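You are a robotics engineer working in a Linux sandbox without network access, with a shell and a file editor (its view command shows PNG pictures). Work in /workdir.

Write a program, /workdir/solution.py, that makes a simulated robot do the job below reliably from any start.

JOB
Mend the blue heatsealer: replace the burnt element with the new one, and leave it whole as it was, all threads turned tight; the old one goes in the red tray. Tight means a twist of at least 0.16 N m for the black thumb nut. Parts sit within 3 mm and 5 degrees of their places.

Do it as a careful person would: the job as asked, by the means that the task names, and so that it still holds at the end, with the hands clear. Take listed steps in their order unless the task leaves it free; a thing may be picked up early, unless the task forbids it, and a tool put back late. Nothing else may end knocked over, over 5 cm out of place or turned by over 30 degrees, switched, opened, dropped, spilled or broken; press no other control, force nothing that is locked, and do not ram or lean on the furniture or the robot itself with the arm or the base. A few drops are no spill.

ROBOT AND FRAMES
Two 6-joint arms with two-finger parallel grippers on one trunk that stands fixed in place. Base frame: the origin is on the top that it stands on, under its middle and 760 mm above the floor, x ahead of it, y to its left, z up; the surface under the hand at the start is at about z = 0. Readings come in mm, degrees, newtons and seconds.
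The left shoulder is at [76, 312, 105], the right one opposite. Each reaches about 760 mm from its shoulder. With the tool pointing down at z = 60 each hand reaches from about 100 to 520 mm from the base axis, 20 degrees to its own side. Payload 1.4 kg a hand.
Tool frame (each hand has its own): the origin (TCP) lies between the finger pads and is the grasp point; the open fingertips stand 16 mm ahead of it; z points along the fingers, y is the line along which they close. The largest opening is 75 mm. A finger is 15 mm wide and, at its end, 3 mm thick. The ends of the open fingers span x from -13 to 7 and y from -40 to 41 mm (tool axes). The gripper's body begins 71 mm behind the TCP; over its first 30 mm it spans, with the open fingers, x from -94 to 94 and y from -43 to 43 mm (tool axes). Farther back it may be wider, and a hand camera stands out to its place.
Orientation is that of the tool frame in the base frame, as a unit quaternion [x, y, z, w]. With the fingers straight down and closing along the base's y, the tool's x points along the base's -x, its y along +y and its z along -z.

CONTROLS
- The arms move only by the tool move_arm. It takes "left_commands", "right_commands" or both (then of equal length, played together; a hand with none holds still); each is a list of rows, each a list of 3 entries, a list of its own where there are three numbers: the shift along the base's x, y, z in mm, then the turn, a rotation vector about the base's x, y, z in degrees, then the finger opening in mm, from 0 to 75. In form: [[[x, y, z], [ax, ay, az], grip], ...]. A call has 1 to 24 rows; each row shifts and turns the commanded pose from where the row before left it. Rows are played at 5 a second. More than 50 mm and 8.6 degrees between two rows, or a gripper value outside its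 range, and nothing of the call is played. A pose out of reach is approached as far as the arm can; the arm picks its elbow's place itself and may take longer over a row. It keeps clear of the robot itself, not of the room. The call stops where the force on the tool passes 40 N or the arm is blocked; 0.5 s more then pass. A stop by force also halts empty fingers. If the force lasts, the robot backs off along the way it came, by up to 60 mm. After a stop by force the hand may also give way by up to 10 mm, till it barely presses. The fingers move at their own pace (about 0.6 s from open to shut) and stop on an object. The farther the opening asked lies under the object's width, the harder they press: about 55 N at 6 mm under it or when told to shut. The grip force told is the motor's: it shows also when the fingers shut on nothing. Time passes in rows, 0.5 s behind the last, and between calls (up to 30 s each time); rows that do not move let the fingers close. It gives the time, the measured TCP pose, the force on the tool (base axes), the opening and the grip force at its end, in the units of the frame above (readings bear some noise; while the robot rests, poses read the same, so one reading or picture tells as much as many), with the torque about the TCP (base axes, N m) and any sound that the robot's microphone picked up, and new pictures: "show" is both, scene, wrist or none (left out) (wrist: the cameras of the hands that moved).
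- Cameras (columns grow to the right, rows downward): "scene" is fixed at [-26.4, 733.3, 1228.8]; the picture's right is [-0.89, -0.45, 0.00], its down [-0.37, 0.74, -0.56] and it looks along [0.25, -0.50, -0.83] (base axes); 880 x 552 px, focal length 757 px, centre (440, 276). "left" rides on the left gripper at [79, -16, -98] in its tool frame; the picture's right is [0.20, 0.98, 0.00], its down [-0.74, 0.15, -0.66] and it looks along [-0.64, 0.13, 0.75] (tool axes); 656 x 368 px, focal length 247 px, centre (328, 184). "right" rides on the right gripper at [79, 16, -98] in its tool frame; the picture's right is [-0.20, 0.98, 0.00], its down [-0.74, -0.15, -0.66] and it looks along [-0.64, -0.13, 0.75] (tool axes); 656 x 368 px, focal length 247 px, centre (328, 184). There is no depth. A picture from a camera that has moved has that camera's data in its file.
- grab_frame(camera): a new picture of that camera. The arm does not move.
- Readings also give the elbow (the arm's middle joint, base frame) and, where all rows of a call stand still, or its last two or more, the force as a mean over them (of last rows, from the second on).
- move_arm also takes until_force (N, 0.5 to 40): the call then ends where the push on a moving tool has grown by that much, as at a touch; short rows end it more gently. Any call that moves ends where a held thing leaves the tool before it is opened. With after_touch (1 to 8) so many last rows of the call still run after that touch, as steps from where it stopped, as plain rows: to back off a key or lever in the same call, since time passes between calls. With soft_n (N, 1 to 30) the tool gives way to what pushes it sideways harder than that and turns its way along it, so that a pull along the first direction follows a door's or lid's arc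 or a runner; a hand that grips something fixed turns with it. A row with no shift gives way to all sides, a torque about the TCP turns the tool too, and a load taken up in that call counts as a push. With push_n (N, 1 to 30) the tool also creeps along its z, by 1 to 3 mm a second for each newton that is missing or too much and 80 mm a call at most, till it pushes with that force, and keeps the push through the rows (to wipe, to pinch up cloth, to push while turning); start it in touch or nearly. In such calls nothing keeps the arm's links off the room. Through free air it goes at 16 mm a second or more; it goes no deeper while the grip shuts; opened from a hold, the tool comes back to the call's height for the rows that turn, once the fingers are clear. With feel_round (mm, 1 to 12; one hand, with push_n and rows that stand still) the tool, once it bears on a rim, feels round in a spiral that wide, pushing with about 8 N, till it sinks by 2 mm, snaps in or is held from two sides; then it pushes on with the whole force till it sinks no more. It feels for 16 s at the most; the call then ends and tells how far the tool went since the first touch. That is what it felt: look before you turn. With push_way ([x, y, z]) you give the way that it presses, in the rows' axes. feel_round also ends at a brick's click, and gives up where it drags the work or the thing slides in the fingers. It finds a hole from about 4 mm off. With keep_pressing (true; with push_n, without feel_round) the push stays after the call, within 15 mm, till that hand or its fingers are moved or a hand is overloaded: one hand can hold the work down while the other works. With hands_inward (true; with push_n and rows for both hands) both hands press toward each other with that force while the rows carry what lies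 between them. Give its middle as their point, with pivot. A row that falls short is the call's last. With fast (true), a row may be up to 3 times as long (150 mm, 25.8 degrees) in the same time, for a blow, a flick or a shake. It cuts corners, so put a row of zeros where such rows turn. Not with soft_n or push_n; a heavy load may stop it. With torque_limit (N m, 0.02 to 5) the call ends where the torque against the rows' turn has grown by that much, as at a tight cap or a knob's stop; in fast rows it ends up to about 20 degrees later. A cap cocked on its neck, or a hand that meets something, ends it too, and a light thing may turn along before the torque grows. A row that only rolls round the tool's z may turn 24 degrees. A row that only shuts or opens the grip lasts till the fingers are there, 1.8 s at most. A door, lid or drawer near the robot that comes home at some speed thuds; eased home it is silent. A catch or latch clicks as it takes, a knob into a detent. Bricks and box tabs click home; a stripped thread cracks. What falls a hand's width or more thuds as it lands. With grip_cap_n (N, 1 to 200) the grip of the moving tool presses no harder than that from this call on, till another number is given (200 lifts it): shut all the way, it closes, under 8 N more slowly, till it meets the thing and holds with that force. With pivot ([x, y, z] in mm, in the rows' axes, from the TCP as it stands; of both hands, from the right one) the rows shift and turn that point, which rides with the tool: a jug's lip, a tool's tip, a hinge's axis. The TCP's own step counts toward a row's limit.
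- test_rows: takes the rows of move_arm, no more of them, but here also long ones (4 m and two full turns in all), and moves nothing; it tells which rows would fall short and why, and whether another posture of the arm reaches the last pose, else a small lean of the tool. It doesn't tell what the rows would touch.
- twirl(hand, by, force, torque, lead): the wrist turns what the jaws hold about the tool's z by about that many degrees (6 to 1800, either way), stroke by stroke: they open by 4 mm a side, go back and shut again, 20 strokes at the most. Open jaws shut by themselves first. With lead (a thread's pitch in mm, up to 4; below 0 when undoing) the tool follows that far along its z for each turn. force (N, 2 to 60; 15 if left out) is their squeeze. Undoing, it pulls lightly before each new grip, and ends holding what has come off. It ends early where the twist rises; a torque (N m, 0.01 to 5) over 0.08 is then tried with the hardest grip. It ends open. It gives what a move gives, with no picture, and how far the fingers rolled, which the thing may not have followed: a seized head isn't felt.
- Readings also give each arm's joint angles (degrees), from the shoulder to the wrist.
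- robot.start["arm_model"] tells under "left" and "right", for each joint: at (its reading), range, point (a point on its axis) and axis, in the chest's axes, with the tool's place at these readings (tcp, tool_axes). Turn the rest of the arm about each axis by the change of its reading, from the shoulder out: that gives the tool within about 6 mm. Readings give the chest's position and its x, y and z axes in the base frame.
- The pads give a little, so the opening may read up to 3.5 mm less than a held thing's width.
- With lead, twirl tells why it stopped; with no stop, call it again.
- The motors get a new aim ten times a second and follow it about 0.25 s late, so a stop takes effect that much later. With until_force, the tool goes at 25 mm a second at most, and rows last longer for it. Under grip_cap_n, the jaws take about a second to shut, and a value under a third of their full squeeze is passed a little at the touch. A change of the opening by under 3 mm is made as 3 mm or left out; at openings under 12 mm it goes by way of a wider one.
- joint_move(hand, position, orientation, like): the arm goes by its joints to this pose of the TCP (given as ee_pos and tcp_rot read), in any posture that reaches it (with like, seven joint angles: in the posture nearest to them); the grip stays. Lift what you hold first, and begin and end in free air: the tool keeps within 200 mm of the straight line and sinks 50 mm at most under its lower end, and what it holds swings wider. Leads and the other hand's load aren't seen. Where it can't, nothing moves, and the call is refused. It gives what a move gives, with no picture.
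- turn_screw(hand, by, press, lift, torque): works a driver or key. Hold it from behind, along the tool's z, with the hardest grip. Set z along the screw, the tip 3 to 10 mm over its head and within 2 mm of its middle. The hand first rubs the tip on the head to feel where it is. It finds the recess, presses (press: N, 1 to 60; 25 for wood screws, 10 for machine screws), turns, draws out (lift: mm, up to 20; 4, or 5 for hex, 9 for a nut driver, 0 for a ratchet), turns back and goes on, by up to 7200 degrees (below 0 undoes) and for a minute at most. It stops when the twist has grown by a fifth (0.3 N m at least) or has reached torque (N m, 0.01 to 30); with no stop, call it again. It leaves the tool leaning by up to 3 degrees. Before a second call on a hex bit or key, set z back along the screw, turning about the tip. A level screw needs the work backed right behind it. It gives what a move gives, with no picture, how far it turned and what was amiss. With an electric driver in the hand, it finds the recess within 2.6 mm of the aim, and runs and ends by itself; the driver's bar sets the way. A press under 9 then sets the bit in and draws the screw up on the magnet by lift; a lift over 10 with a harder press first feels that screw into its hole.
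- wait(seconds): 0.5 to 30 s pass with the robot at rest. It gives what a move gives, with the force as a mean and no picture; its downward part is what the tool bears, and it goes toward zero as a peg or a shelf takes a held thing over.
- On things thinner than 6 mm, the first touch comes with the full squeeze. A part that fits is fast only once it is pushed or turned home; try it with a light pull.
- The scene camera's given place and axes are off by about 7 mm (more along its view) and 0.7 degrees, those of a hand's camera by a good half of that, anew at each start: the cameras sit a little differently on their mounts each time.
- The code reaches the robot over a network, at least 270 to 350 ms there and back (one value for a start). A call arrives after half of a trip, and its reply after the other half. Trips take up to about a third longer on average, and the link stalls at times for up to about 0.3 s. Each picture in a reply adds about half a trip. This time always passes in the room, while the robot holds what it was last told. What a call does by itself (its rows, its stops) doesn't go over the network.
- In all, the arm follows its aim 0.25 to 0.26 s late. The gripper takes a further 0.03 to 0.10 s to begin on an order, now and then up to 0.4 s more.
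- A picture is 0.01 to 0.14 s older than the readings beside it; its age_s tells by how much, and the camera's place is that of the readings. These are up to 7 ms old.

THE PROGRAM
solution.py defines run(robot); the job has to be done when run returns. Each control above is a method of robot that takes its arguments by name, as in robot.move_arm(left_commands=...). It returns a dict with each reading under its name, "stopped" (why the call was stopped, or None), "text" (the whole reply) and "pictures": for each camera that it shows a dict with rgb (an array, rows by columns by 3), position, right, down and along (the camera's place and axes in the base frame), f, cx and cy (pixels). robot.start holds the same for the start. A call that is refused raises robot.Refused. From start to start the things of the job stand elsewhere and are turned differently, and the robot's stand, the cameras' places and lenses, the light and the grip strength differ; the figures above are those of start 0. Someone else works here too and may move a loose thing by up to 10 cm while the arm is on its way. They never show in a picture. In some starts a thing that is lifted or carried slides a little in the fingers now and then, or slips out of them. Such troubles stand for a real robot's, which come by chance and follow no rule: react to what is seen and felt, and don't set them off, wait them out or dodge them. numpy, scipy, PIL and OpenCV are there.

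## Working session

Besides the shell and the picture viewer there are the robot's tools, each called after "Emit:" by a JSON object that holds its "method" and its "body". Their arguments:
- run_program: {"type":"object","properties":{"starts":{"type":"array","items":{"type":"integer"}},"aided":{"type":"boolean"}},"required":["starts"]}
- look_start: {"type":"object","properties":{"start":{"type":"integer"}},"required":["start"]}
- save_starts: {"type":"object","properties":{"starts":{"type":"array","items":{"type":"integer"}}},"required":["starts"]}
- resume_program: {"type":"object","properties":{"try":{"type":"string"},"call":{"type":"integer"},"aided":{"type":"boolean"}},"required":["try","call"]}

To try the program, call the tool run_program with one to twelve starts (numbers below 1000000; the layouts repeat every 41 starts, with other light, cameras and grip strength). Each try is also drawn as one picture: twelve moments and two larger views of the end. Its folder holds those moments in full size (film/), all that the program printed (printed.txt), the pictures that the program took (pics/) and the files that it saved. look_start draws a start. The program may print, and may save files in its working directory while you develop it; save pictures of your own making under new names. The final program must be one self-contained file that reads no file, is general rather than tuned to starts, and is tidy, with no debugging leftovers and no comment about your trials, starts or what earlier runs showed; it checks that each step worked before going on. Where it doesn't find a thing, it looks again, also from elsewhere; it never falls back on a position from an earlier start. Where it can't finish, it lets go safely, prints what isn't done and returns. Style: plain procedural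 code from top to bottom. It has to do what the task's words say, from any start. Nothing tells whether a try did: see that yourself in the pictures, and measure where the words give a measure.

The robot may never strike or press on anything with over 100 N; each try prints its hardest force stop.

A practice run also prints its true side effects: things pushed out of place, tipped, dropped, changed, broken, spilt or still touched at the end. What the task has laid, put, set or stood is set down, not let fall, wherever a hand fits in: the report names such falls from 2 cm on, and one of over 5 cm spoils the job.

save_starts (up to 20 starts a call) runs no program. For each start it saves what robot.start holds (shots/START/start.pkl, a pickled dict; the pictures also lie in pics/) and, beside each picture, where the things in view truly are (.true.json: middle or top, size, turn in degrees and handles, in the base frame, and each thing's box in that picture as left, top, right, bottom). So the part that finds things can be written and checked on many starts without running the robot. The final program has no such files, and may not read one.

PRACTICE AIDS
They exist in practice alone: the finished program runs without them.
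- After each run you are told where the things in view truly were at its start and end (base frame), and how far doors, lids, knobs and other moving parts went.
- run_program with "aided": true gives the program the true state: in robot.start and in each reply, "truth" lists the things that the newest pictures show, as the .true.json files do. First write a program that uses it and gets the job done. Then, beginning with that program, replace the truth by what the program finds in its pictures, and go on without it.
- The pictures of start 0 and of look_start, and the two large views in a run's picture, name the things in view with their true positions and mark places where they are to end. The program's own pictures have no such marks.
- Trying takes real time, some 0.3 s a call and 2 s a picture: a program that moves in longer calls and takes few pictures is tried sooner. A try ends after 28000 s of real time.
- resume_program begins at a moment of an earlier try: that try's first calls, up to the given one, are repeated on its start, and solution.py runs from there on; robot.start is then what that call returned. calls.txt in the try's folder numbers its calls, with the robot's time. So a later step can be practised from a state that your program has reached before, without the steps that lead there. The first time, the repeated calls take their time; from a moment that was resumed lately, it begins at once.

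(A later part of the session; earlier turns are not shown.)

```bash
cd /workdir; ls -R runs/003_start0 | head -70; head -60 runs/003_start0/printed.txt; head -20 runs/003_start0/calls.txt
```

```text
runs/003_start0:
calls.txt
film
film.png
log.pkl
pics
printed.txt
solution.py

runs/003_start0/film:
00_0s.png
01_7s.png
02_12s.png
03_17s.png
04_24s.png
05_29s.png
06_29s.png
07_35s.png
08_40s.png
09_45s.png
10_51s.png
11_54s.png

runs/003_start0/pics:
000_left.json
000_left.png
000_right.json
000_right.png
000_scene.json
000_scene.png
005_right.json
005_right.png
008_right.json
008_right.png
010_right.json
010_right.png
012_right.json
012_right.png
015_right.json
015_right.png
018_right.json
018_right.png
021_right.json
021_right.png
023_right.json
023_right.png
/workdir/runs/003_start0 ['.link', 'solution.py', 'printed.txt', 'pics']
right cmd [-0.4  0.6 75.9] [-0.5 -1.1  0. ] err [ -0.8  -0.1 -51.7] [0.34 0.69 0.11] [-1.0, 0.6, -1.1] None 0.9
time: 0.9
left_ee_pos: [234.6, 455.9, 121.6]
left_tcp_rot: [-0.003, 1.0, -0.009, -0.005]
left_contact_force: [-0.1, 0.0, 0.2]
left_torque: [0.02, 0.07, 0.05]
left_opening: 75.0
left_grip_force: 0.1
left_joint angles: [-35.8, 0.2, 0.0, 105.3, 75.6, 89.5, -35.5]
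left_elbow: [77.0, 312.2, 368.9]
right_ee_pos: [395.2, -295.1, 148.3]
right_tcp_rot: [-0.001, 1.0, 0.003, -0.006]
right_contact_force: [-1.0, 0.6, -1.1]
right_torque: [0.0, -0.01, 0.02]
right_opening: 75.0
right_grip_force: 0.0
right_joint angles: [0.6, 25.6, 0.0, 68.0, 87.2, 89.6, 0.5]
right_elbow: [193.9, -299.1, 343.1]
right hand out of reach, approached as far as the arm can: row 1 (row 1: joint 4 at its end (1 is at the shoulder); short by 10.0 mm and 0.0 degrees)
right joints allow a turn about the tool's z of: [120.0, -120.0]
chest position: [-0.1, 0.1, 105.1]
chest axes: [[1.0, 0.0, 0.0], [0.0, 1.0, 0.0], [0.0, 0.0, 1.0]]
right cmd [  4.8 219.1  11.7] [-0.3 -0.7 -0.1] err [  -4.4 -171.6   -6.5] [ 0.57 -0.34  0.34] [-2.4, -0.4, -0.4] None 2.2
right cmd [  4.4 171.6   6.5] [-0.6  0.3 -0.3] err [  -6.6 -137.6   -8. ] [ 0.69 -0.34  0.46] [-1.0, -0.1, -0.8] None 3.5
right cmd [  6.6 137.6   8. ] [-0.7  0.3 -0.5] err [  -6.3 -115.4   -8.8] [ 0.8  -0.57  0.11] [-1.3, 0.5, -0.6] None 4.5
taken
dict_keys(['stopped', 'text', 'taken', 'truth', 'pictures'])
right cmd [  6.3 115.4 -41.2] [-0.8  0.6 -0.1] err [0.8 0.3 1. ] [ 0.23 -0.23 -0.34] [-2.4, -1.8, -1.2] None 6.7
right cmd [-0.8 55.7 -1. ] [-0.2  0.2  0.3] err [  1.  -53.2   0.5] [ 0.34 -0.34 -0.34] [-0.5, -0.1, -0.3] None 8.3
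right cmd [-1.  23.2 -0.5] [-0.5  0.  90.3] err [ -1.4 -21.1  -1.9] [  0.52  -0.52 -72.05] [-0.2, -0.6, -1.1] None 10.4
right cmd [  1.4 101.1   1.9] [-0.5  0.5 72.1] err [ -2.5 -95.4  -1.9] [  0.86  -0.86 -68.1 ] [0.0, -0.7, 0.5] None 12.0
right cmd [  2.5 -34.6  41.9] [-0.4  1.1 23.1] err [ -1.   30.1 -42.4] [  0.35  -0.85 -19.12] [1.5, 1.0, 0.3] None 13.7
right cmd [-129.   -60.1   12.4] [  0.    0.9 -25.9] err [ 1.6 -1.2  2.8] [-0.34  0.    0.92] [0.5, 0.4, 1.0] None 15.3
right cmd [-11.6 -68.8 -72.8] [ 0.3  0.  -0.9] err [-1.8  0.2  0.4] [-0.34  0.11 -0.46] [0.7, 0.0, -0.6] None 17.3
right cmd [ 1.8 19.8 -0.4] [ 0.4  0.2 90.5] err [ 0.9  1.3 -0.6] [ 0.16  0.49 -0.65] [0.3, 1.1, 0.1] None 21.1
right cmd [ -0.9  -1.3 100.6] [ -0.3  -0.4 -44.4] err [-2.4  0.9  0.3] [ 0.3  -0.12  1.67] [-0.1, -0.9, -1.0] None 23.7
[257.9, -179.4, 150.3] 24.8
[258.0, -179.4, 150.4] 25.8
[258.0, -179.4, 150.4] 26.9
[258.1, -179.4, 150.4] 28.0
[258.4, -179.6, 150.4] [33.5, 0.5, 0.0, 98.3, 80.9, 89.8, -12.8] 29.1
[259.1, -179.7, 150.4] [33.4, 0.6, 0.0, 98.2, 80.9, 89.8, -12.8] 30.1
[260.0, -179.5, 150.6] [33.4, 0.8, 0.0, 98.0, 80.9, 89.8, -12.9] 31.2
[260.8, -179.3, 150.3] [33.3, 1.0, 0.0, 97.8, 80.9, 89.8, -12.9] 32.3
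[261.5, -179.0, 150.3] [33.3, 1.2, 0.0, 97.6, 80.9, 89.8, -12.9] 33.4
[262.5, -179.4, 150.2] [33.0, 1.3, 0.0, 97.5, 80.9, 89.8, -12.9] 34.5
[263.9, -179.6, 150.4] [32.8, 1.5, 0.0, 97.3, 80.9, 89.8, -13.1] 35.6
[264.9, -179.2, 150.5] [32.8, 1.7, 0.0, 97.0, 81.0, 89.8, -13.1] 36.7
[265.4, -178.7, 150.8] [32.8, 1.9, 0.0, 96.8, 81.0, 89.8, -13.1] 37.7
[266.7, -179.2, 150.4] [32.6, 2.1, 0.0, 96.7, 81.0, 89.8, -13.3] 38.9
[267.9, -180.4, 150.7] [32.2, 2.1, 0.0, 96.6, 81.0, 89.8, -13.5] 40.0
[268.3, -180.0, 150.6] [32.2, 2.2, 0.0, 96.4, 81.0, 89.8, -13.5] 41.0
[268.1, -180.1, 150.7] [32.2, 2.3, 0.0, 96.4, 81.1, 89.8, -13.5] 42.1
[267.9, -179.9, 150.7] [32.3, 2.2, 0.0, 96.4, 81.1, 89.8, -13.5] 43.2
[268.0, -179.8, 150.8] [32.3, 2.2, 0.0, 96.4, 81.1, 89.8, -13.5] 44.2
[267.9, -179.6, 150.7] [32.3, 2.2, 0.0, 96.4, 81.0, 89.8, -13.5] 45.3
[267.8, -179.5, 150.7] [32.4, 2.2, 0.0, 96.4, 81.0, 89.8, -13.5] 46.4
[267.7, -179.5, 150.8] [32.4, 2.2, 0.0, 96.4, 81.1, 89.8, -13.5] 47.5
[267.4, -179.2, 150.8] [32.5, 2.2, 0.0, 96.5, 81.1, 89.8, -13.4] 48.5
1 0.9 s move_arm
2 2.2 s move_arm
3 3.5 s move_arm
4 4.5 s move_arm
5 4.9 s grab_frame
6 6.7 s move_arm
7 7.1 s grab_frame
8 8.3 s move_arm
9 8.7 s grab_frame
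10 10.4 s move_arm
11 10.7 s grab_frame
12 12.0 s move_arm
13 12.3 s grab_frame
14 13.7 s move_arm
15 15.3 s move_arm
16 15.7 s grab_frame
17 17.3 s move_arm
18 17.6 s grab_frame
19 21.1 s move_arm
20 21.4 s grab_frame
```

View /workdir/runs/003_start0/film.png

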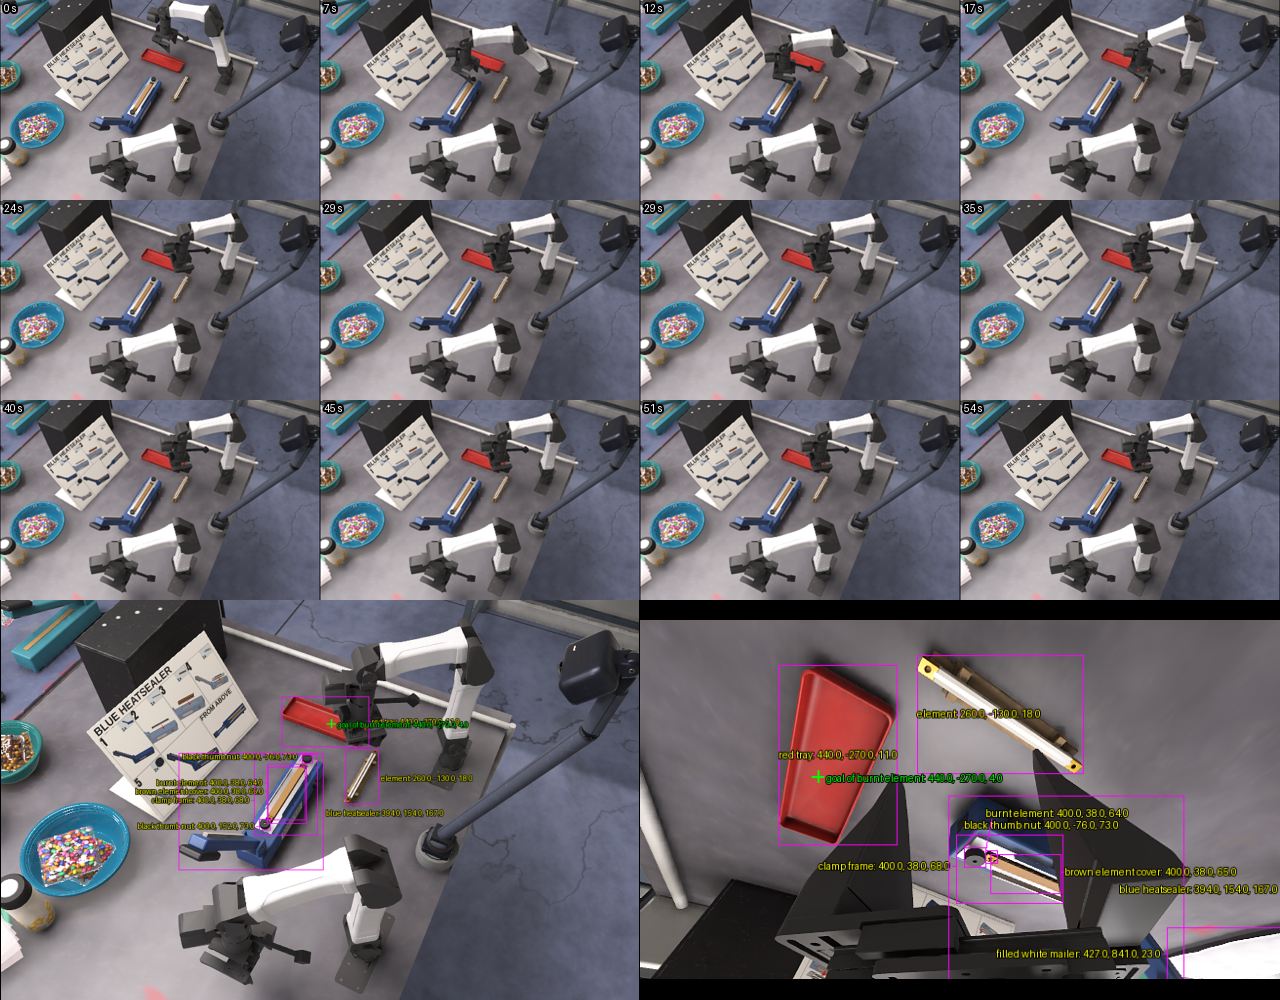

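```bash
cd /workdir; cat > kin.py <<'E'
import pickle,numpy as np
from scipy.spatial.transform import Rotation as Rot
from scipy.optimize import least_squares
def Rdown(yaw):
    return Rot.from_euler('z',yaw,degrees=True).as_matrix()@np.diag([-1.,1,-1])
def fk(m,q,chest=np.array([0,0,105.])):
    T=np.eye(4)
    for a,p,d in zip(m['axis'],m['point'],np.array(q)-m['at']):
        a=np.array(a);n=np.linalg.norm(a)
        if n<.5: continue
        R=Rot.from_rotvec(a/n*d,degrees=True).as_matrix()
        S=np.eye(4);S[:3,:3]=R;S[:3,3]=p-R@p
        T=T@S
    E=np.eye(4);E[:3,:3]=np.array(m['tool_axes']).T;E[:3,3]=m['tcp']
    T=T@E;T[:3,3]+=chest
    return T
def ik(m,p,R,q0=None):
    idx=[0,1,3,4,5,6]
    rg=np.array(m['range'])[idx]
    def full(x):
        q=np.zeros(7);q[idx]=x;return q
    def f(x):
        T=fk(m,full(x))
        return np.r_[T[:3,3]-p,Rot.from_matrix(T[:3,:3]@R.T).as_rotvec()*300]
    x0=np.clip(np.array(q0 if q0 is not None else [0,30,0,70,70,90,0])[idx],rg[:,0]+1,rg[:,1]-1)
    r=least_squares(f,x0,bounds=(rg[:,0],rg[:,1]))
    return full(r.x),np.linalg.norm(r.fun)
if __name__=='__main__':
    d=pickle.load(open('shots/0/start.pkl','rb'))
    m=d['arm_model']['right']
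    L=pickle.load(open('runs/003_start0/log.pkl','rb'))
    for r in L:
        if 'right_ee_pos' in r:
            T=fk(m,r['right_joint angles'])
            print(r['right_joint angles'],r['right_ee_pos'],np.round(T[:3,3]-r['right_ee_pos'],1),np.round(Rot.from_matrix(T[:3,:3]@Rot.from_quat(r['right_tcp_rot']).as_matrix().T).as_rotvec(degrees=True),2))
    for tilt in [0,5,10,15,20,30]:
        print('tilt',tilt)
        for z in [10,40,70,90,110,130,150,180]:
            ok=[]
            for rr in range(100,680,10):
                R=Rot.from_euler('y',-tilt,degrees=True).as_matrix()@Rdown(0)
                q,e=ik(m,np.array([60+rr,-300,z]),R)
                if e<.5: ok.append(rr)
            print('  z',z,ok[0] if ok else None,ok[-1] if ok else None)
E
python3 kin.py
```

```text
[0.6, 25.6, 0.0, 68.0, 87.2, 89.6, 0.5] [395.2, -295.1, 148.3] [-0.2  0.2 -0.4] [ 0.05  0.12 -0.02]
[7.6, 25.6, 0.0, 66.4, 87.5, 89.4, 7.3] [395.6, -247.6, 153.5] [-0.1 -0.2  0.4] [ 0.09 -0.07 -0.05]
[12.7, 26.6, 0.0, 65.3, 87.6, 89.4, 12.3] [393.4, -213.6, 152.0] [-0.1  0.1  0.4] [ 0.01 -0.01 -0.06]
[15.8, 27.8, 0.0, 63.8, 87.6, 89.4, 15.8] [393.7, -191.4, 151.2] [ 0.1  0.1 -0.2] [-0.   -0.03 -0.12]
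[30.2, 42.0, 0.0, 50.3, 87.3, 90.0, 30.5] [400.8, -75.7, 111.0] [ 0.3  0.1 -0.2] [-0.03 -0.11  0.04]
[30.5, 42.3, 0.0, 49.8, 87.4, 90.0, 30.8] [401.0, -73.2, 110.5] [0.  0.3 0.1] [-0.09 -0.08  0.04]
[32.6, 43.5, 0.0, 48.3, 87.6, 90.3, 14.7] [398.6, -71.1, 108.1] [-0.  -0.1 -0.1] [-0.03  0.01 -0.05]
[33.7, 44.0, 0.0, 47.3, 87.6, 90.4, 11.8] [397.5, -65.4, 108.1] [0.3 0.1 0.1] [ 0.06 -0.01 -0.01]
[33.5, 43.9, 0.0, 47.6, 87.6, 90.4, 7.6] [399.0, -69.9, 107.6] [ 0.1 -0.   0.2] [-0.04 -0.08  0.01]
[33.7, 7.7, 0.0, 97.0, 75.5, 90.3, 32.8] [271.6, -131.2, 122.8] [ 0.1  0.  -0.6] [-0.02  0.   -0.02]
[22.6, 0.7, 0.0, 121.2, 58.3, 90.2, 23.1] [258.2, -199.8, 50.4] [-0.   0.4 -0.1] [ 0.08 -0.01 -0.05]
[39.1, 0.5, 0.0, 121.5, 58.3, 89.6, -50.3] [260.9, -178.7, 49.4] [ 0.1 -0.1  0.3] [-0.04 -0.    0.04]
[33.7, 0.4, 0.0, 98.4, 80.9, 89.8, -12.8] [257.6, -179.1, 150.3] [ 0.1 -0.1 -0. ] [ 0.03 -0.02 -0.17]
tilt 0
  z 10 100 470
  z 40 100 450
  z 70 100 430
  z 90 100 420
  z 110 100 400
  z 130 100 370
  z 150 100 340
  z 180 210 240
tilt 5
  z 10 100 490
  z 40 100 480
  z 70 100 460
  z 90 100 450
  z 110 100 430
  z 130 100 410
  z 150 100 390
  z 180 140 330
tilt 10
  z 10 100 510
  z 40 100 500
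  z 70 100 490
  z 90 100 470
  z 110 100 460
  z 130 100 450
  z 150 100 430
  z 180 120 390
tilt 15
  z 10 100 530
  z 40 100 520
  z 70 100 510
  z 90 100 500
  z 110 100 490
  z 130 100 470
  z 150 100 460
  z 180 100 430
tilt 20
  z 10 100 550
  z 40 100 540
  z 70 100 530
  z 90 100 520
  z 110 100 510
  z 130 100 500
  z 150 100 490
  z 180 100 460
tilt 30
  z 10 100 600
  z 40 100 590
  z 70 100 580
  z 90 100 570
  z 110 100 560
  z 130 100 550
  z 150 100 530
  z 180 100 510
```

```bash
cd /workdir; cat > mont.py <<'E'
import sys
from PIL import Image, ImageDraw
def mont(files,out,cols=2,scale=1,crop=None):
    ims=[Image.open(f).convert('RGB') for f in files]
    if crop: ims=[i.crop(crop) for i in ims]
    ims=[i.resize((int(i.width*scale),int(i.height*scale)),Image.LANCZOS) for i in ims]
    w=max(i.width for i in ims);h=max(i.height for i in ims)
    W=Image.new('RGB',(w*cols,h*((len(ims)+cols-1)//cols)))
    for k,i in enumerate(ims):
        ImageDraw.Draw(i).text((3,3),files[k].split('/')[-1],fill=(0,255,0))
        W.paste(i,((k%cols)*w,(k//cols)*h))
    W.save(out)
if __name__=='__main__':
    a=sys.argv[1:]
    cols=int(a[0]);scale=float(a[1]);crop=None
    a=a[2:]
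    if ',' in a[0] and not a[0].endswith('png'): crop=tuple(map(int,a[0].split(',')));a=a[1:]
    mont(a,'v/a.png',cols,scale,crop)
E
python3 mont.py 2 1.4 runs/003_start0/pics/0{08,18,21,23}_right.png
```

```text
(no output)
```

View /workdir/v/a.png

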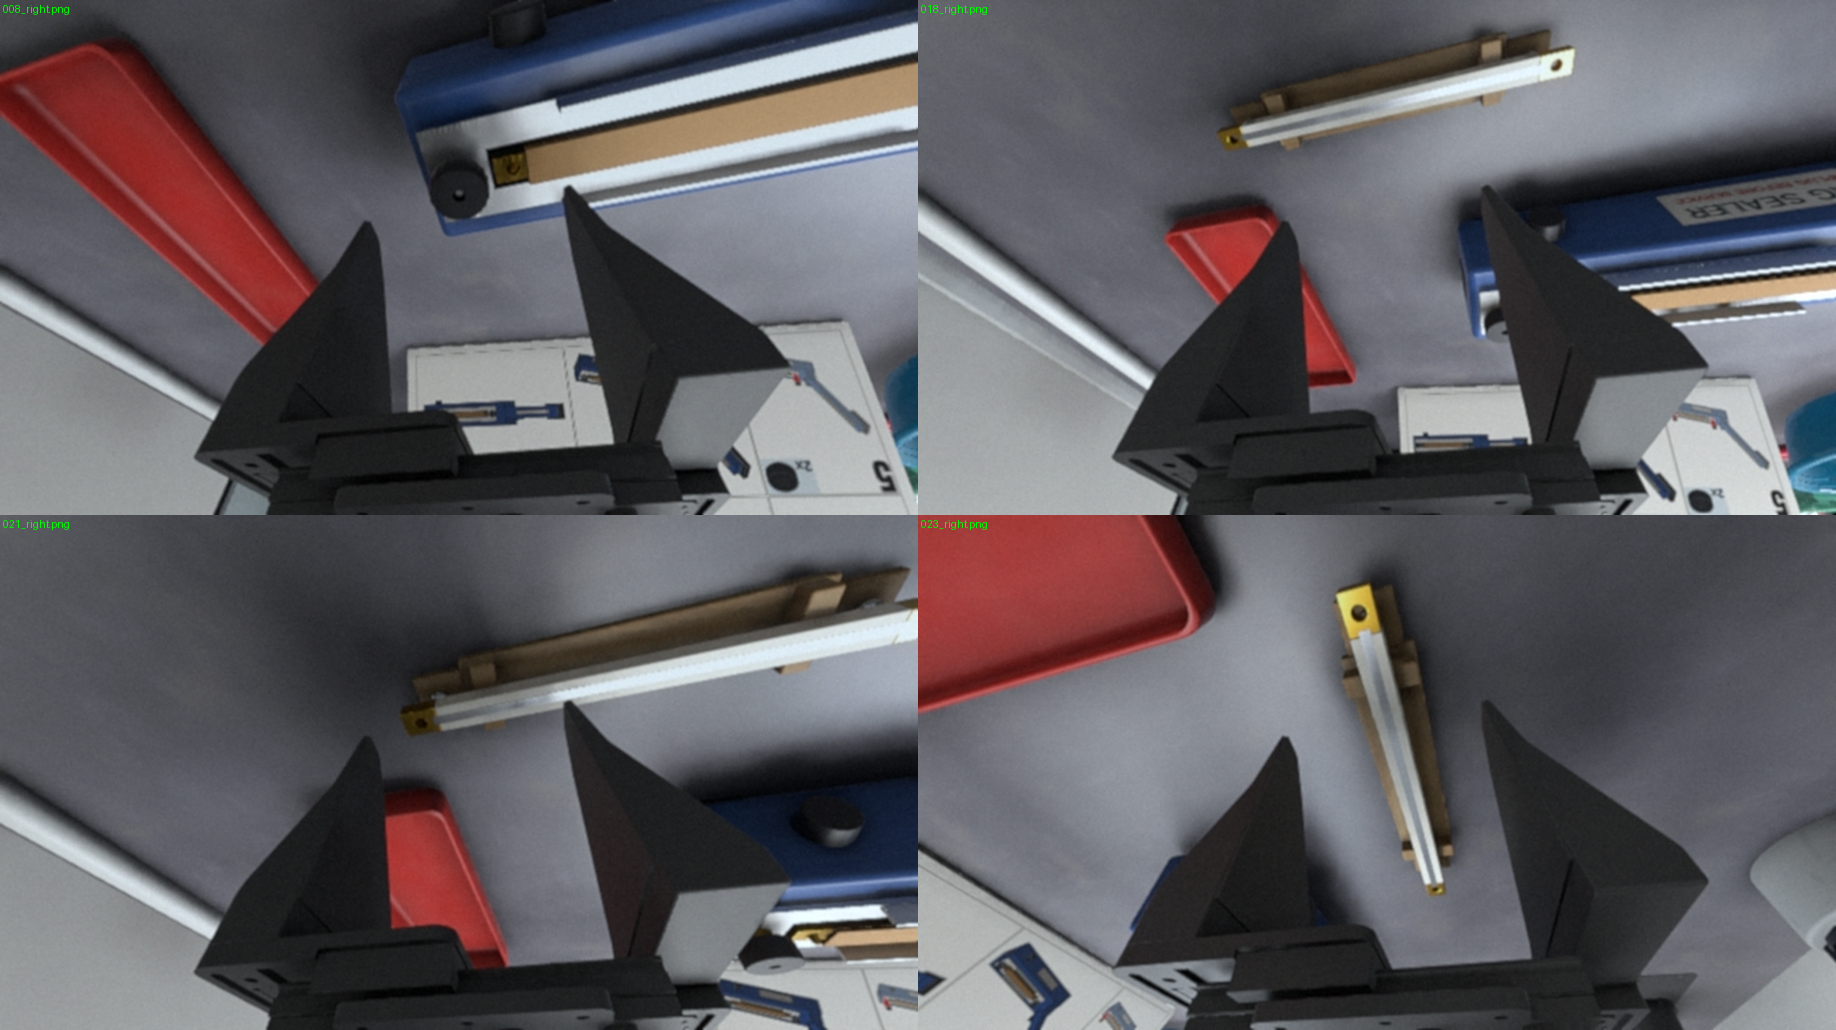

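```bash
cd /workdir; cat > t1.py <<'E'
import pickle,numpy as np,cv2
from kin import *
for s in range(40):
    d=pickle.load(open(f'shots/{s}/start.pkl','rb'))
    o=[s]
    for h in ['left','right']:
        p=d['pictures'][h]
        R=Rot.from_quat(d[h+'_tcp_rot']).as_matrix()
        g=cv2.cvtColor(p['rgb'],cv2.COLOR_RGB2GRAY).astype(np.float32)
        gm=np.hypot(cv2.Sobel(g,-1,1,0),cv2.Sobel(g,-1,0,1))
        g2=cv2.GaussianBlur(g,(0,0),2); gm2=np.hypot(cv2.Sobel(g2,-1,1,0),cv2.Sobel(g2,-1,0,1))
        o+=[p['f'],np.round(R.T@(p['position']-d[h+'_ee_pos']),1),np.round(R.T@p['along'],2),'sh %.2f'%(np.percentile(gm,99.7)/np.percentile(gm2,99.7)),int(g.mean())]
    print(*o)
E
python3 t1.py; cat > t2.py <<'E'
from kin import *
d=pickle.load(open('shots/0/start.pkl','rb'))
for (cx,cy) in [(400,38),(400,88),(350,38),(350,-62),(350,-12),(350,88)]:
  for h,sg in [('right',1),('left',-1)]:
    m=d['arm_model'][h]
    o=[]
    for z in [80,110]:
      for off in [0,30]:
        for tilt in range(0,60,3):
            R=Rot.from_euler('x',sg*tilt,degrees=True).as_matrix()@Rdown(90*sg)
            q,e=ik(m,np.array([cx,cy-sg*off,z]),R)
            if e<.5 and q[4]<84: break
        o.append((z,off,tilt))
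    print(cx,cy,h,o,np.round(q))
E
python3 t2.py
```

```text
0 246.6 [ 77.9 -16.3 -98.2] [-0.64  0.13  0.76] sh 1.88 98 246.6 [ 77.7  16.2 -98.2] [-0.64 -0.13  0.75] sh 2.13 99
1 246.6 [ 79.2 -15.8 -98.2] [-0.64  0.13  0.75] sh 1.79 99 246.6 [ 79.1  16.8 -98. ] [-0.64 -0.13  0.75] sh 3.08 98
2 246.6 [ 79.3 -15.9 -98. ] [-0.65  0.14  0.75] sh 1.95 125 246.6 [ 79.2  17.1 -98.2] [-0.65 -0.13  0.75] sh 3.15 95
3 246.6 [ 77.7 -15.5 -98.2] [-0.64  0.13  0.75] sh 1.85 106 246.6 [ 78.   16.8 -98.7] [-0.64 -0.13  0.75] sh 3.60 121
4 246.6 [ 79.7 -15.9 -98.3] [-0.64  0.13  0.75] sh 2.52 121 246.6 [ 79.6  16.3 -98.6] [-0.64 -0.13  0.75] sh 2.88 134
5 246.6 [ 79.4 -15.5 -98.3] [-0.64  0.13  0.75] sh 1.81 79 246.6 [ 78.9  16.8 -98.4] [-0.64 -0.13  0.75] sh 3.21 102
6 246.6 [ 78.2 -15.9 -98.3] [-0.64  0.13  0.76] sh 2.79 113 246.6 [ 78.1  16.9 -98. ] [-0.64 -0.14  0.75] sh 2.73 113
7 246.6 [ 78.5 -15.4 -98.1] [-0.64  0.13  0.75] sh 2.49 90 246.6 [ 78.3  17.1 -98.5] [-0.64 -0.13  0.75] sh 2.19 109
8 246.6 [ 77.9 -15.8 -98.5] [-0.64  0.13  0.75] sh 2.70 114 246.6 [ 77.9  16.9 -98.3] [-0.64 -0.13  0.75] sh 3.24 127
9 246.6 [ 79.  -15.9 -98.1] [-0.64  0.13  0.75] sh 1.99 137 246.6 [ 79.4  16.5 -98. ] [-0.64 -0.13  0.75] sh 2.66 102
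10 246.6 [ 78.  -16.2 -97.9] [-0.64  0.13  0.75] sh 2.21 106 246.6 [ 77.8  16.3 -98.3] [-0.64 -0.13  0.75] sh 2.81 128
11 246.6 [ 79.  -16.9 -97.9] [-0.64  0.13  0.75] sh 1.89 108 246.6 [ 79.3  15.8 -98.5] [-0.64 -0.13  0.76] sh 2.31 99
12 246.6 [ 79.1 -15.8 -97.9] [-0.64  0.13  0.75] sh 2.19 119 246.6 [ 79.5  16.7 -98.3] [-0.64 -0.13  0.75] sh 3.51 131
13 246.6 [ 79.1 -15.7 -98.1] [-0.64  0.13  0.75] sh 3.06 109 246.6 [ 79.   17.  -98.4] [-0.64 -0.13  0.75] sh 2.80 123
14 246.6 [ 78.9 -15.8 -98.2] [-0.64  0.13  0.75] sh 1.96 104 246.6 [ 79.2  16.6 -98.4] [-0.64 -0.13  0.75] sh 2.22 106
15 246.6 [ 77.3 -16.2 -98.3] [-0.64  0.13  0.76] sh 2.00 111 246.6 [ 77.7  16.6 -98.6] [-0.64 -0.14  0.75] sh 3.04 107
16 246.6 [ 77.9 -15.9 -98.3] [-0.64  0.13  0.75] sh 1.98 93 246.6 [ 78.   16.6 -98.3] [-0.64 -0.13  0.75] sh 2.06 95
17 246.6 [ 79.6 -16.6 -98. ] [-0.64  0.13  0.75] sh 1.88 109 246.6 [ 79.4  15.8 -98.5] [-0.64 -0.13  0.75] sh 2.46 92
18 246.6 [ 79.1 -16.1 -97.7] [-0.64  0.13  0.75] sh 2.92 108 246.6 [ 79.2  16.6 -98.3] [-0.64 -0.13  0.75] sh 3.12 108
19 246.6 [ 78.  -16.  -98.2] [-0.64  0.13  0.75] sh 2.08 117 246.6 [ 78.   16.6 -98.2] [-0.64 -0.13  0.75] sh 2.81 111
20 246.6 [ 79.1 -16.7 -98.4] [-0.64  0.13  0.75] sh 2.43 96 246.6 [ 78.8  16.  -98.2] [-0.64 -0.13  0.75] sh 2.42 117
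21 246.6 [ 77.9 -16.2 -98.4] [-0.64  0.13  0.75] sh 2.13 123 246.6 [ 78.1  15.9 -98.2] [-0.64 -0.13  0.76] sh 3.30 96
22 246.6 [ 78.2 -16.9 -98.1] [-0.64  0.13  0.76] sh 2.70 131 246.6 [ 78.7  15.7 -98.1] [-0.64 -0.13  0.75] sh 2.85 146
23 246.6 [ 79.2 -16.4 -98.2] [-0.64  0.13  0.75] sh 2.21 132 246.6 [ 79.5  16.3 -98. ] [-0.64 -0.13  0.75] sh 3.33 104
24 246.6 [ 79.3 -16.3 -97.9] [-0.64  0.14  0.76] sh 2.32 99 246.6 [ 79.4  16.6 -98.5] [-0.64 -0.13  0.76] sh 2.99 109
25 246.6 [ 79.7 -17.3 -96.9] [-0.64  0.13  0.75] sh 2.39 90 246.6 [ 78.6  15.9 -98.5] [-0.64 -0.14  0.75] sh 2.59 103
26 246.6 [ 77.9 -16.  -98.2] [-0.64  0.14  0.75] sh 2.09 104 246.6 [ 78.1  16.3 -98.5] [-0.64 -0.13  0.75] sh 2.81 85
27 246.6 [ 77.6 -15.6 -97.9] [-0.64  0.13  0.75] sh 2.31 98 246.6 [ 78.1  16.7 -98.3] [-0.64 -0.13  0.75] sh 2.55 95
28 246.6 [ 78.6 -15.3 -98.1] [-0.64  0.13  0.75] sh 1.96 105 246.6 [ 78.2  17.3 -98.4] [-0.64 -0.13  0.76] sh 2.86 112
29 246.6 [ 79.5 -17.2 -98.3] [-0.64  0.13  0.75] sh 2.98 103 246.6 [ 78.9  16.1 -98.4] [-0.64 -0.13  0.75] sh 3.06 117
30 246.6 [ 78.6 -16.5 -97.9] [-0.64  0.13  0.76] sh 2.40 87 246.6 [ 78.8  15.6 -98.4] [-0.64 -0.13  0.76] sh 2.69 93
31 246.6 [ 78.1 -16.1 -97.8] [-0.64  0.13  0.76] sh 2.77 113 246.6 [ 77.9  16.9 -98.2] [-0.64 -0.13  0.75] sh 2.20 92
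32 246.6 [ 79.3 -16.5 -98.1] [-0.64  0.13  0.76] sh 2.36 83 246.6 [ 79.4  16.1 -98.2] [-0.64 -0.13  0.76] sh 2.11 103
33 246.6 [ 78.5 -15.9 -98. ] [-0.64  0.14  0.75] sh 2.46 95 246.6 [ 78.1  16.8 -98.3] [-0.64 -0.13  0.75] sh 2.08 94
34 246.6 [ 77.8 -16.1 -98.2] [-0.64  0.13  0.76] sh 2.29 107 246.6 [ 78.   16.5 -98.4] [-0.64 -0.13  0.75] sh 2.86 156
35 246.6 [ 77.9 -16.8 -98.2] [-0.64  0.13  0.75] sh 2.02 101 246.6 [ 78.5  15.6 -98.2] [-0.64 -0.13  0.75] sh 2.62 114
36 246.6 [ 78.1 -16.  -98. ] [-0.64  0.13  0.75] sh 2.61 111 246.6 [ 78.2  16.5 -98.3] [-0.64 -0.13  0.75] sh 3.09 115
37 246.6 [ 78.6 -15.7 -98.3] [-0.64  0.13  0.75] sh 2.04 94 246.6 [ 78.5  16.9 -98.2] [-0.65 -0.13  0.75] sh 2.78 109
38 246.6 [ 79.4 -16.4 -98.2] [-0.64  0.13  0.75] sh 1.82 102 246.6 [ 79.2  16.6 -98.2] [-0.64 -0.13  0.75] sh 2.68 109
39 246.6 [ 78.6 -15.3 -98.5] [-0.64  0.13  0.75] sh 2.28 108 246.6 [ 78.9  16.9 -98.1] [-0.64 -0.13  0.75] sh 2.31 115
400 38 right [(80, 0, 12), (80, 30, 6), (110, 0, 18), (110, 30, 12)] [ 43.  46.   0.  42.  84.  81. -46.]
400 38 left [(80, 0, 0), (80, 30, 0), (110, 0, 6), (110, 30, 3)] [ 38.  37.   0.  58.  83.  88. -52.]
400 88 right [(80, 0, 21), (80, 30, 15), (110, 0, 24), (110, 30, 21)] [ 45.  49.   0.  37.  79.  75. -43.]
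400 88 left [(80, 0, 0), (80, 30, 0), (110, 0, 0), (110, 30, 0)] [ 34.  31.   0.  68.  81.  90. -56.]
350 38 right [(80, 0, 6), (80, 30, 0), (110, 0, 9), (110, 30, 6)] [ 49.  40.   0.  54.  82.  86. -41.]
350 38 left [(80, 0, 0), (80, 30, 0), (110, 0, 0), (110, 30, 0)] [ 44.  29.   0.  71.  80.  90. -46.]
350 -62 right [(80, 0, 0), (80, 30, 0), (110, 0, 0), (110, 30, 0)] [ 41.  25.   0.  77.  78.  90. -49.]
350 -62 left [(80, 0, 9), (80, 30, 3), (110, 0, 12), (110, 30, 9)] [ 50.  43.   0.  48.  82.  84. -39.]
350 -12 right [(80, 0, 0), (80, 30, 0), (110, 0, 3), (110, 30, 0)] [ 46.  34.   0.  64.  82.  90. -44.]
350 -12 left [(80, 0, 0), (80, 30, 0), (110, 0, 6), (110, 30, 3)] [ 48.  37.   0.  59.  82.  88. -42.]
350 88 right [(80, 0, 12), (80, 30, 9), (110, 0, 18), (110, 30, 12)] [ 52.  47.   0.  41.  83.  83. -38.]
350 88 left [(80, 0, 0), (80, 30, 0), (110, 0, 0), (110, 30, 0)] [ 38.  21.   0.  83.  76.  90. -52.]
```

```bash
cd /workdir; python3 mont.py 4 0.7 shots/{0,1,2,3,4,5,6,7,8,9,10,11,12,13,14,15,16,17,18,19}/pics/000_right.png
```

```text
(no output)
```

View /workdir/v/a.png

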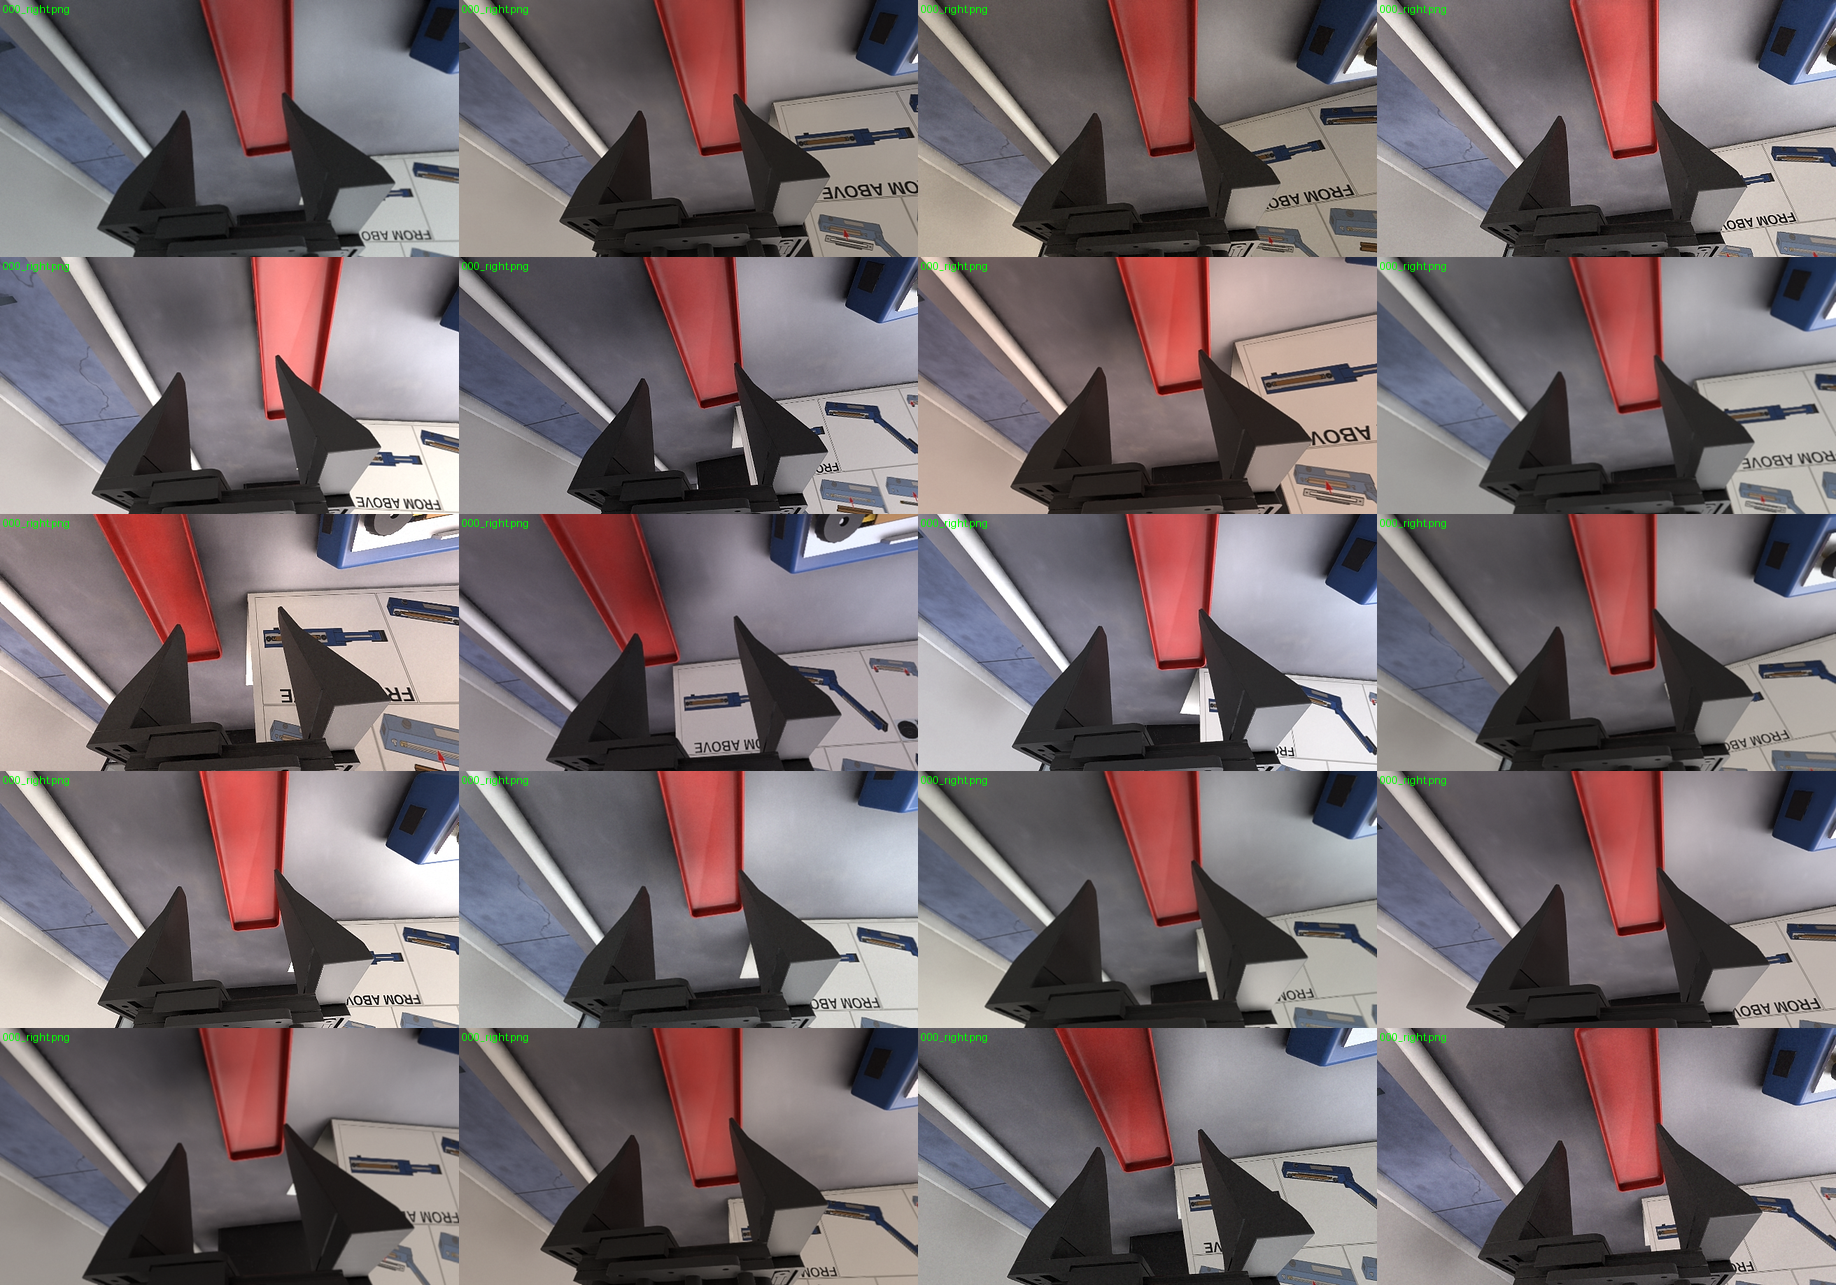

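```bash
cd /workdir; python3 mont.py 2 1 shots/{8,9,18,27}/pics/000_scene.png shots/{8,9}/pics/000_left.png
```

```text
(no output)
```

View /workdir/v/a.png

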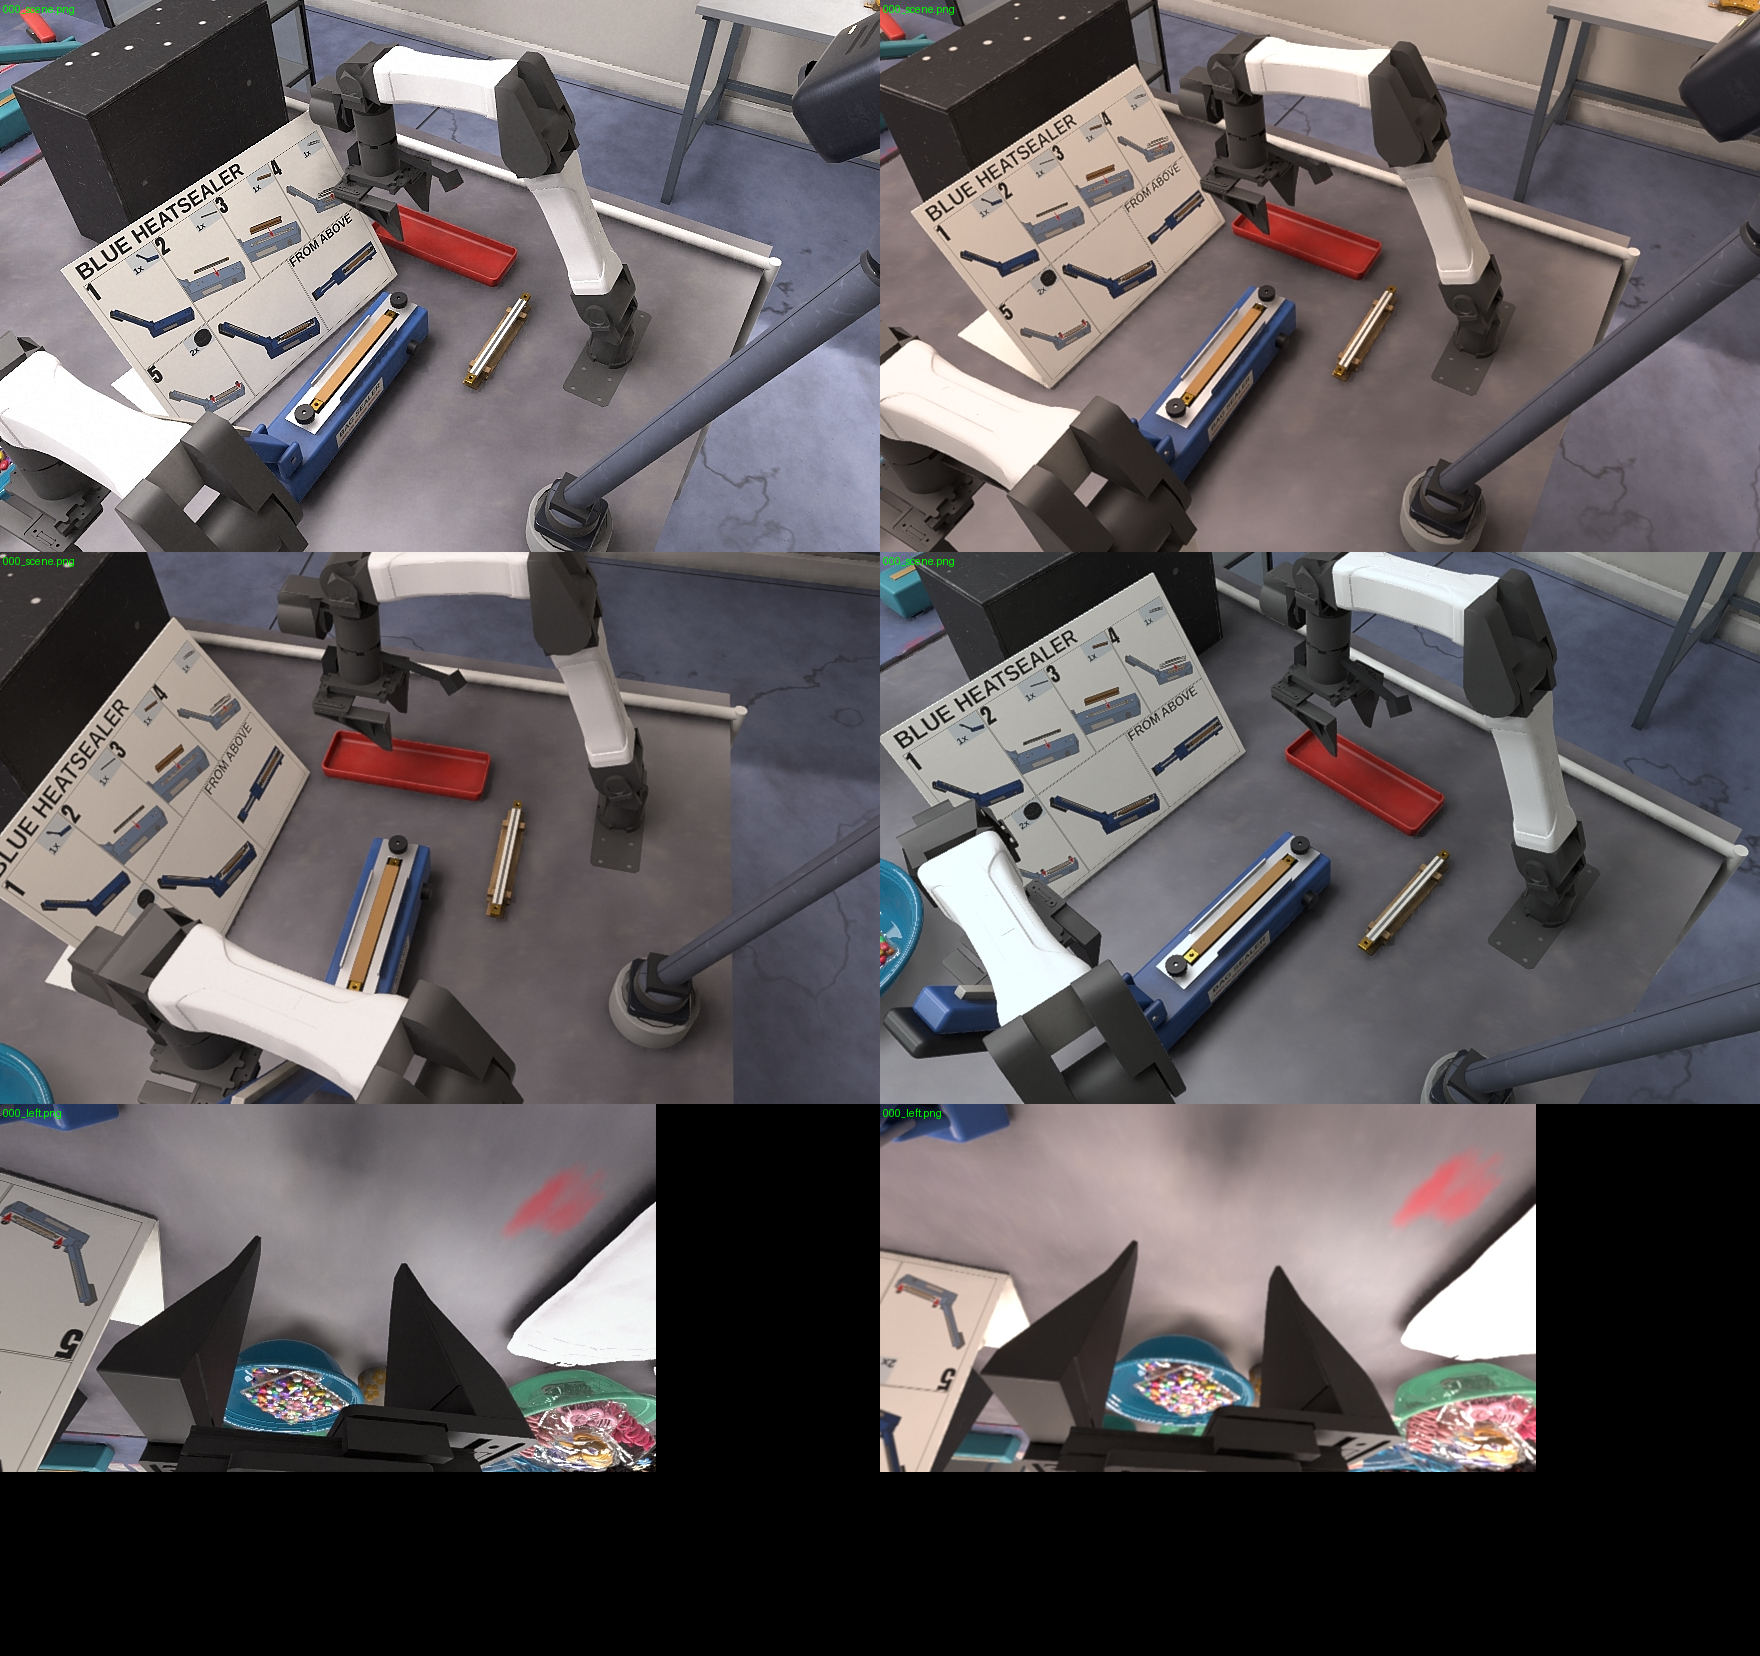

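```bash
cd /workdir; cat > base0.py <<'E'
import os, pickle, numpy as np
from scipy.spatial.transform import Rotation as Rot
LOG=[]
def Rz(a): return Rot.from_euler('z',a,degrees=True).as_matrix()
def Rx(a): return Rot.from_euler('x',a,degrees=True).as_matrix()
def Ry(a): return Rot.from_euler('y',a,degrees=True).as_matrix()
def Rdown(yaw,pitch=0,roll=0):
    "pitch>0: fingers point away from the camera side"
    return Rz(yaw)@Ry(-pitch)@Rx(roll)@np.diag([-1.,1,-1])
S={}
def init(robot):
    S['robot']=robot; S['r']=robot.start; S['grip']={h:robot.start[h+'_opening'] for h in ('left','right')}
    S['cmd']={h:pose(h) for h in ('left','right')}
def pose(h):
    r=S['r']; return np.array(r[h+'_ee_pos']), Rot.from_quat(r[h+'_tcp_rot']).as_matrix()
def go(h,p,R,grip=None,step=40,quiet=False,**kw):
    if grip is not None: S['grip'][h]=grip
    p0,R0=S['cmd'][h]; p=np.array(p,float)
    d=p-p0; w=Rot.from_matrix(R@R0.T).as_rotvec(degrees=True)
    n=int(max(1,np.ceil(np.linalg.norm(d)/step),np.ceil(np.linalg.norm(w)/8)))
    rows=[[list(d/n),list(w/n),S['grip'][h]]]*n
    r=S['robot'].move_arm(**{h+'_commands':rows},**kw); S['r']=r
    p1,R1=pose(h)
    S['cmd'][h]=(p,R)
    bad='out of reach' in r['text']
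    if bad or r['stopped']: S['cmd'][h]=(p1,R1)
    if not quiet: print(h,'to',np.round(p,1),'err',np.round(p1-p,1),np.round(Rot.from_matrix(R1@R.T).as_rotvec(degrees=True),2),r[h+'_contact_force'],r[h+'_opening'],r['stopped'],'REACH' if bad else '',r['time'])
    return r
def shot(h,tag=''):
    r=S['robot'].grab_frame(camera=h)
    LOG.append(dict(tag=tag,hand=h,pic=r['pictures'][h],read={k:v for k,v in S['r'].items() if k not in('pictures','text')},cmd=S['cmd'].get(h),truth=r.get('truth')))
    return r
def save():
    pickle.dump(dict(log=LOG,start={k:v for k,v in S['robot'].start.items()}),open('log.pkl','wb'))
def thing(name):
    t=S['robot'].start['truth']
    t=t['things'] if isinstance(t,dict) else t
    return [np.array(x['centre']) for x in t if x['name']==name]
E
cat > main.py <<'E'
def run(robot):
    init(robot)
    c=thing('clamp frame')[0]; c[2]=0
    h='right'
    go(h,[300,-330,150],Rdown(0))
    go(h,[250,-420,60],Rdown(-40))
    for g in [75,60,45,30,15,0]:
        go(h,[250,-420,60],Rdown(-40),g); go(h,[250,-420,60],Rdown(-40),g,quiet=True); shot(h,'finger')
    go(h,[250,-300,150],Rdown(0),75)
    V=[([-20,-114,125],0,0),([-20,-114,100],0,0),([0,-114,100],45,0),([0,-114,100],90,0),([0,-60,100],90,0),([0,-30,100],90,0),([0,0,100],90,0),([0,40,100],90,5),([0,90,110],90,15),
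       ([0,90,130],45,20),([0,60,110],0,15),([0,0,110],0,5),([20,0,100],0,10),([-20,0,100],0,30),([-20,-80,100],0,30),([10,-80,100],-20,0),([0,-80,110],130,0),([0,-40,140],90,10),([-50,-40,160],45,10),([-50,-40,160],0,10)]
    for p,yaw,pitch in V:
        go(h,c+p,Rdown(yaw,pitch)); shot(h,'sealer')
    save()
E
cat base0.py main.py > solution.py
```

```text
(no output)
```

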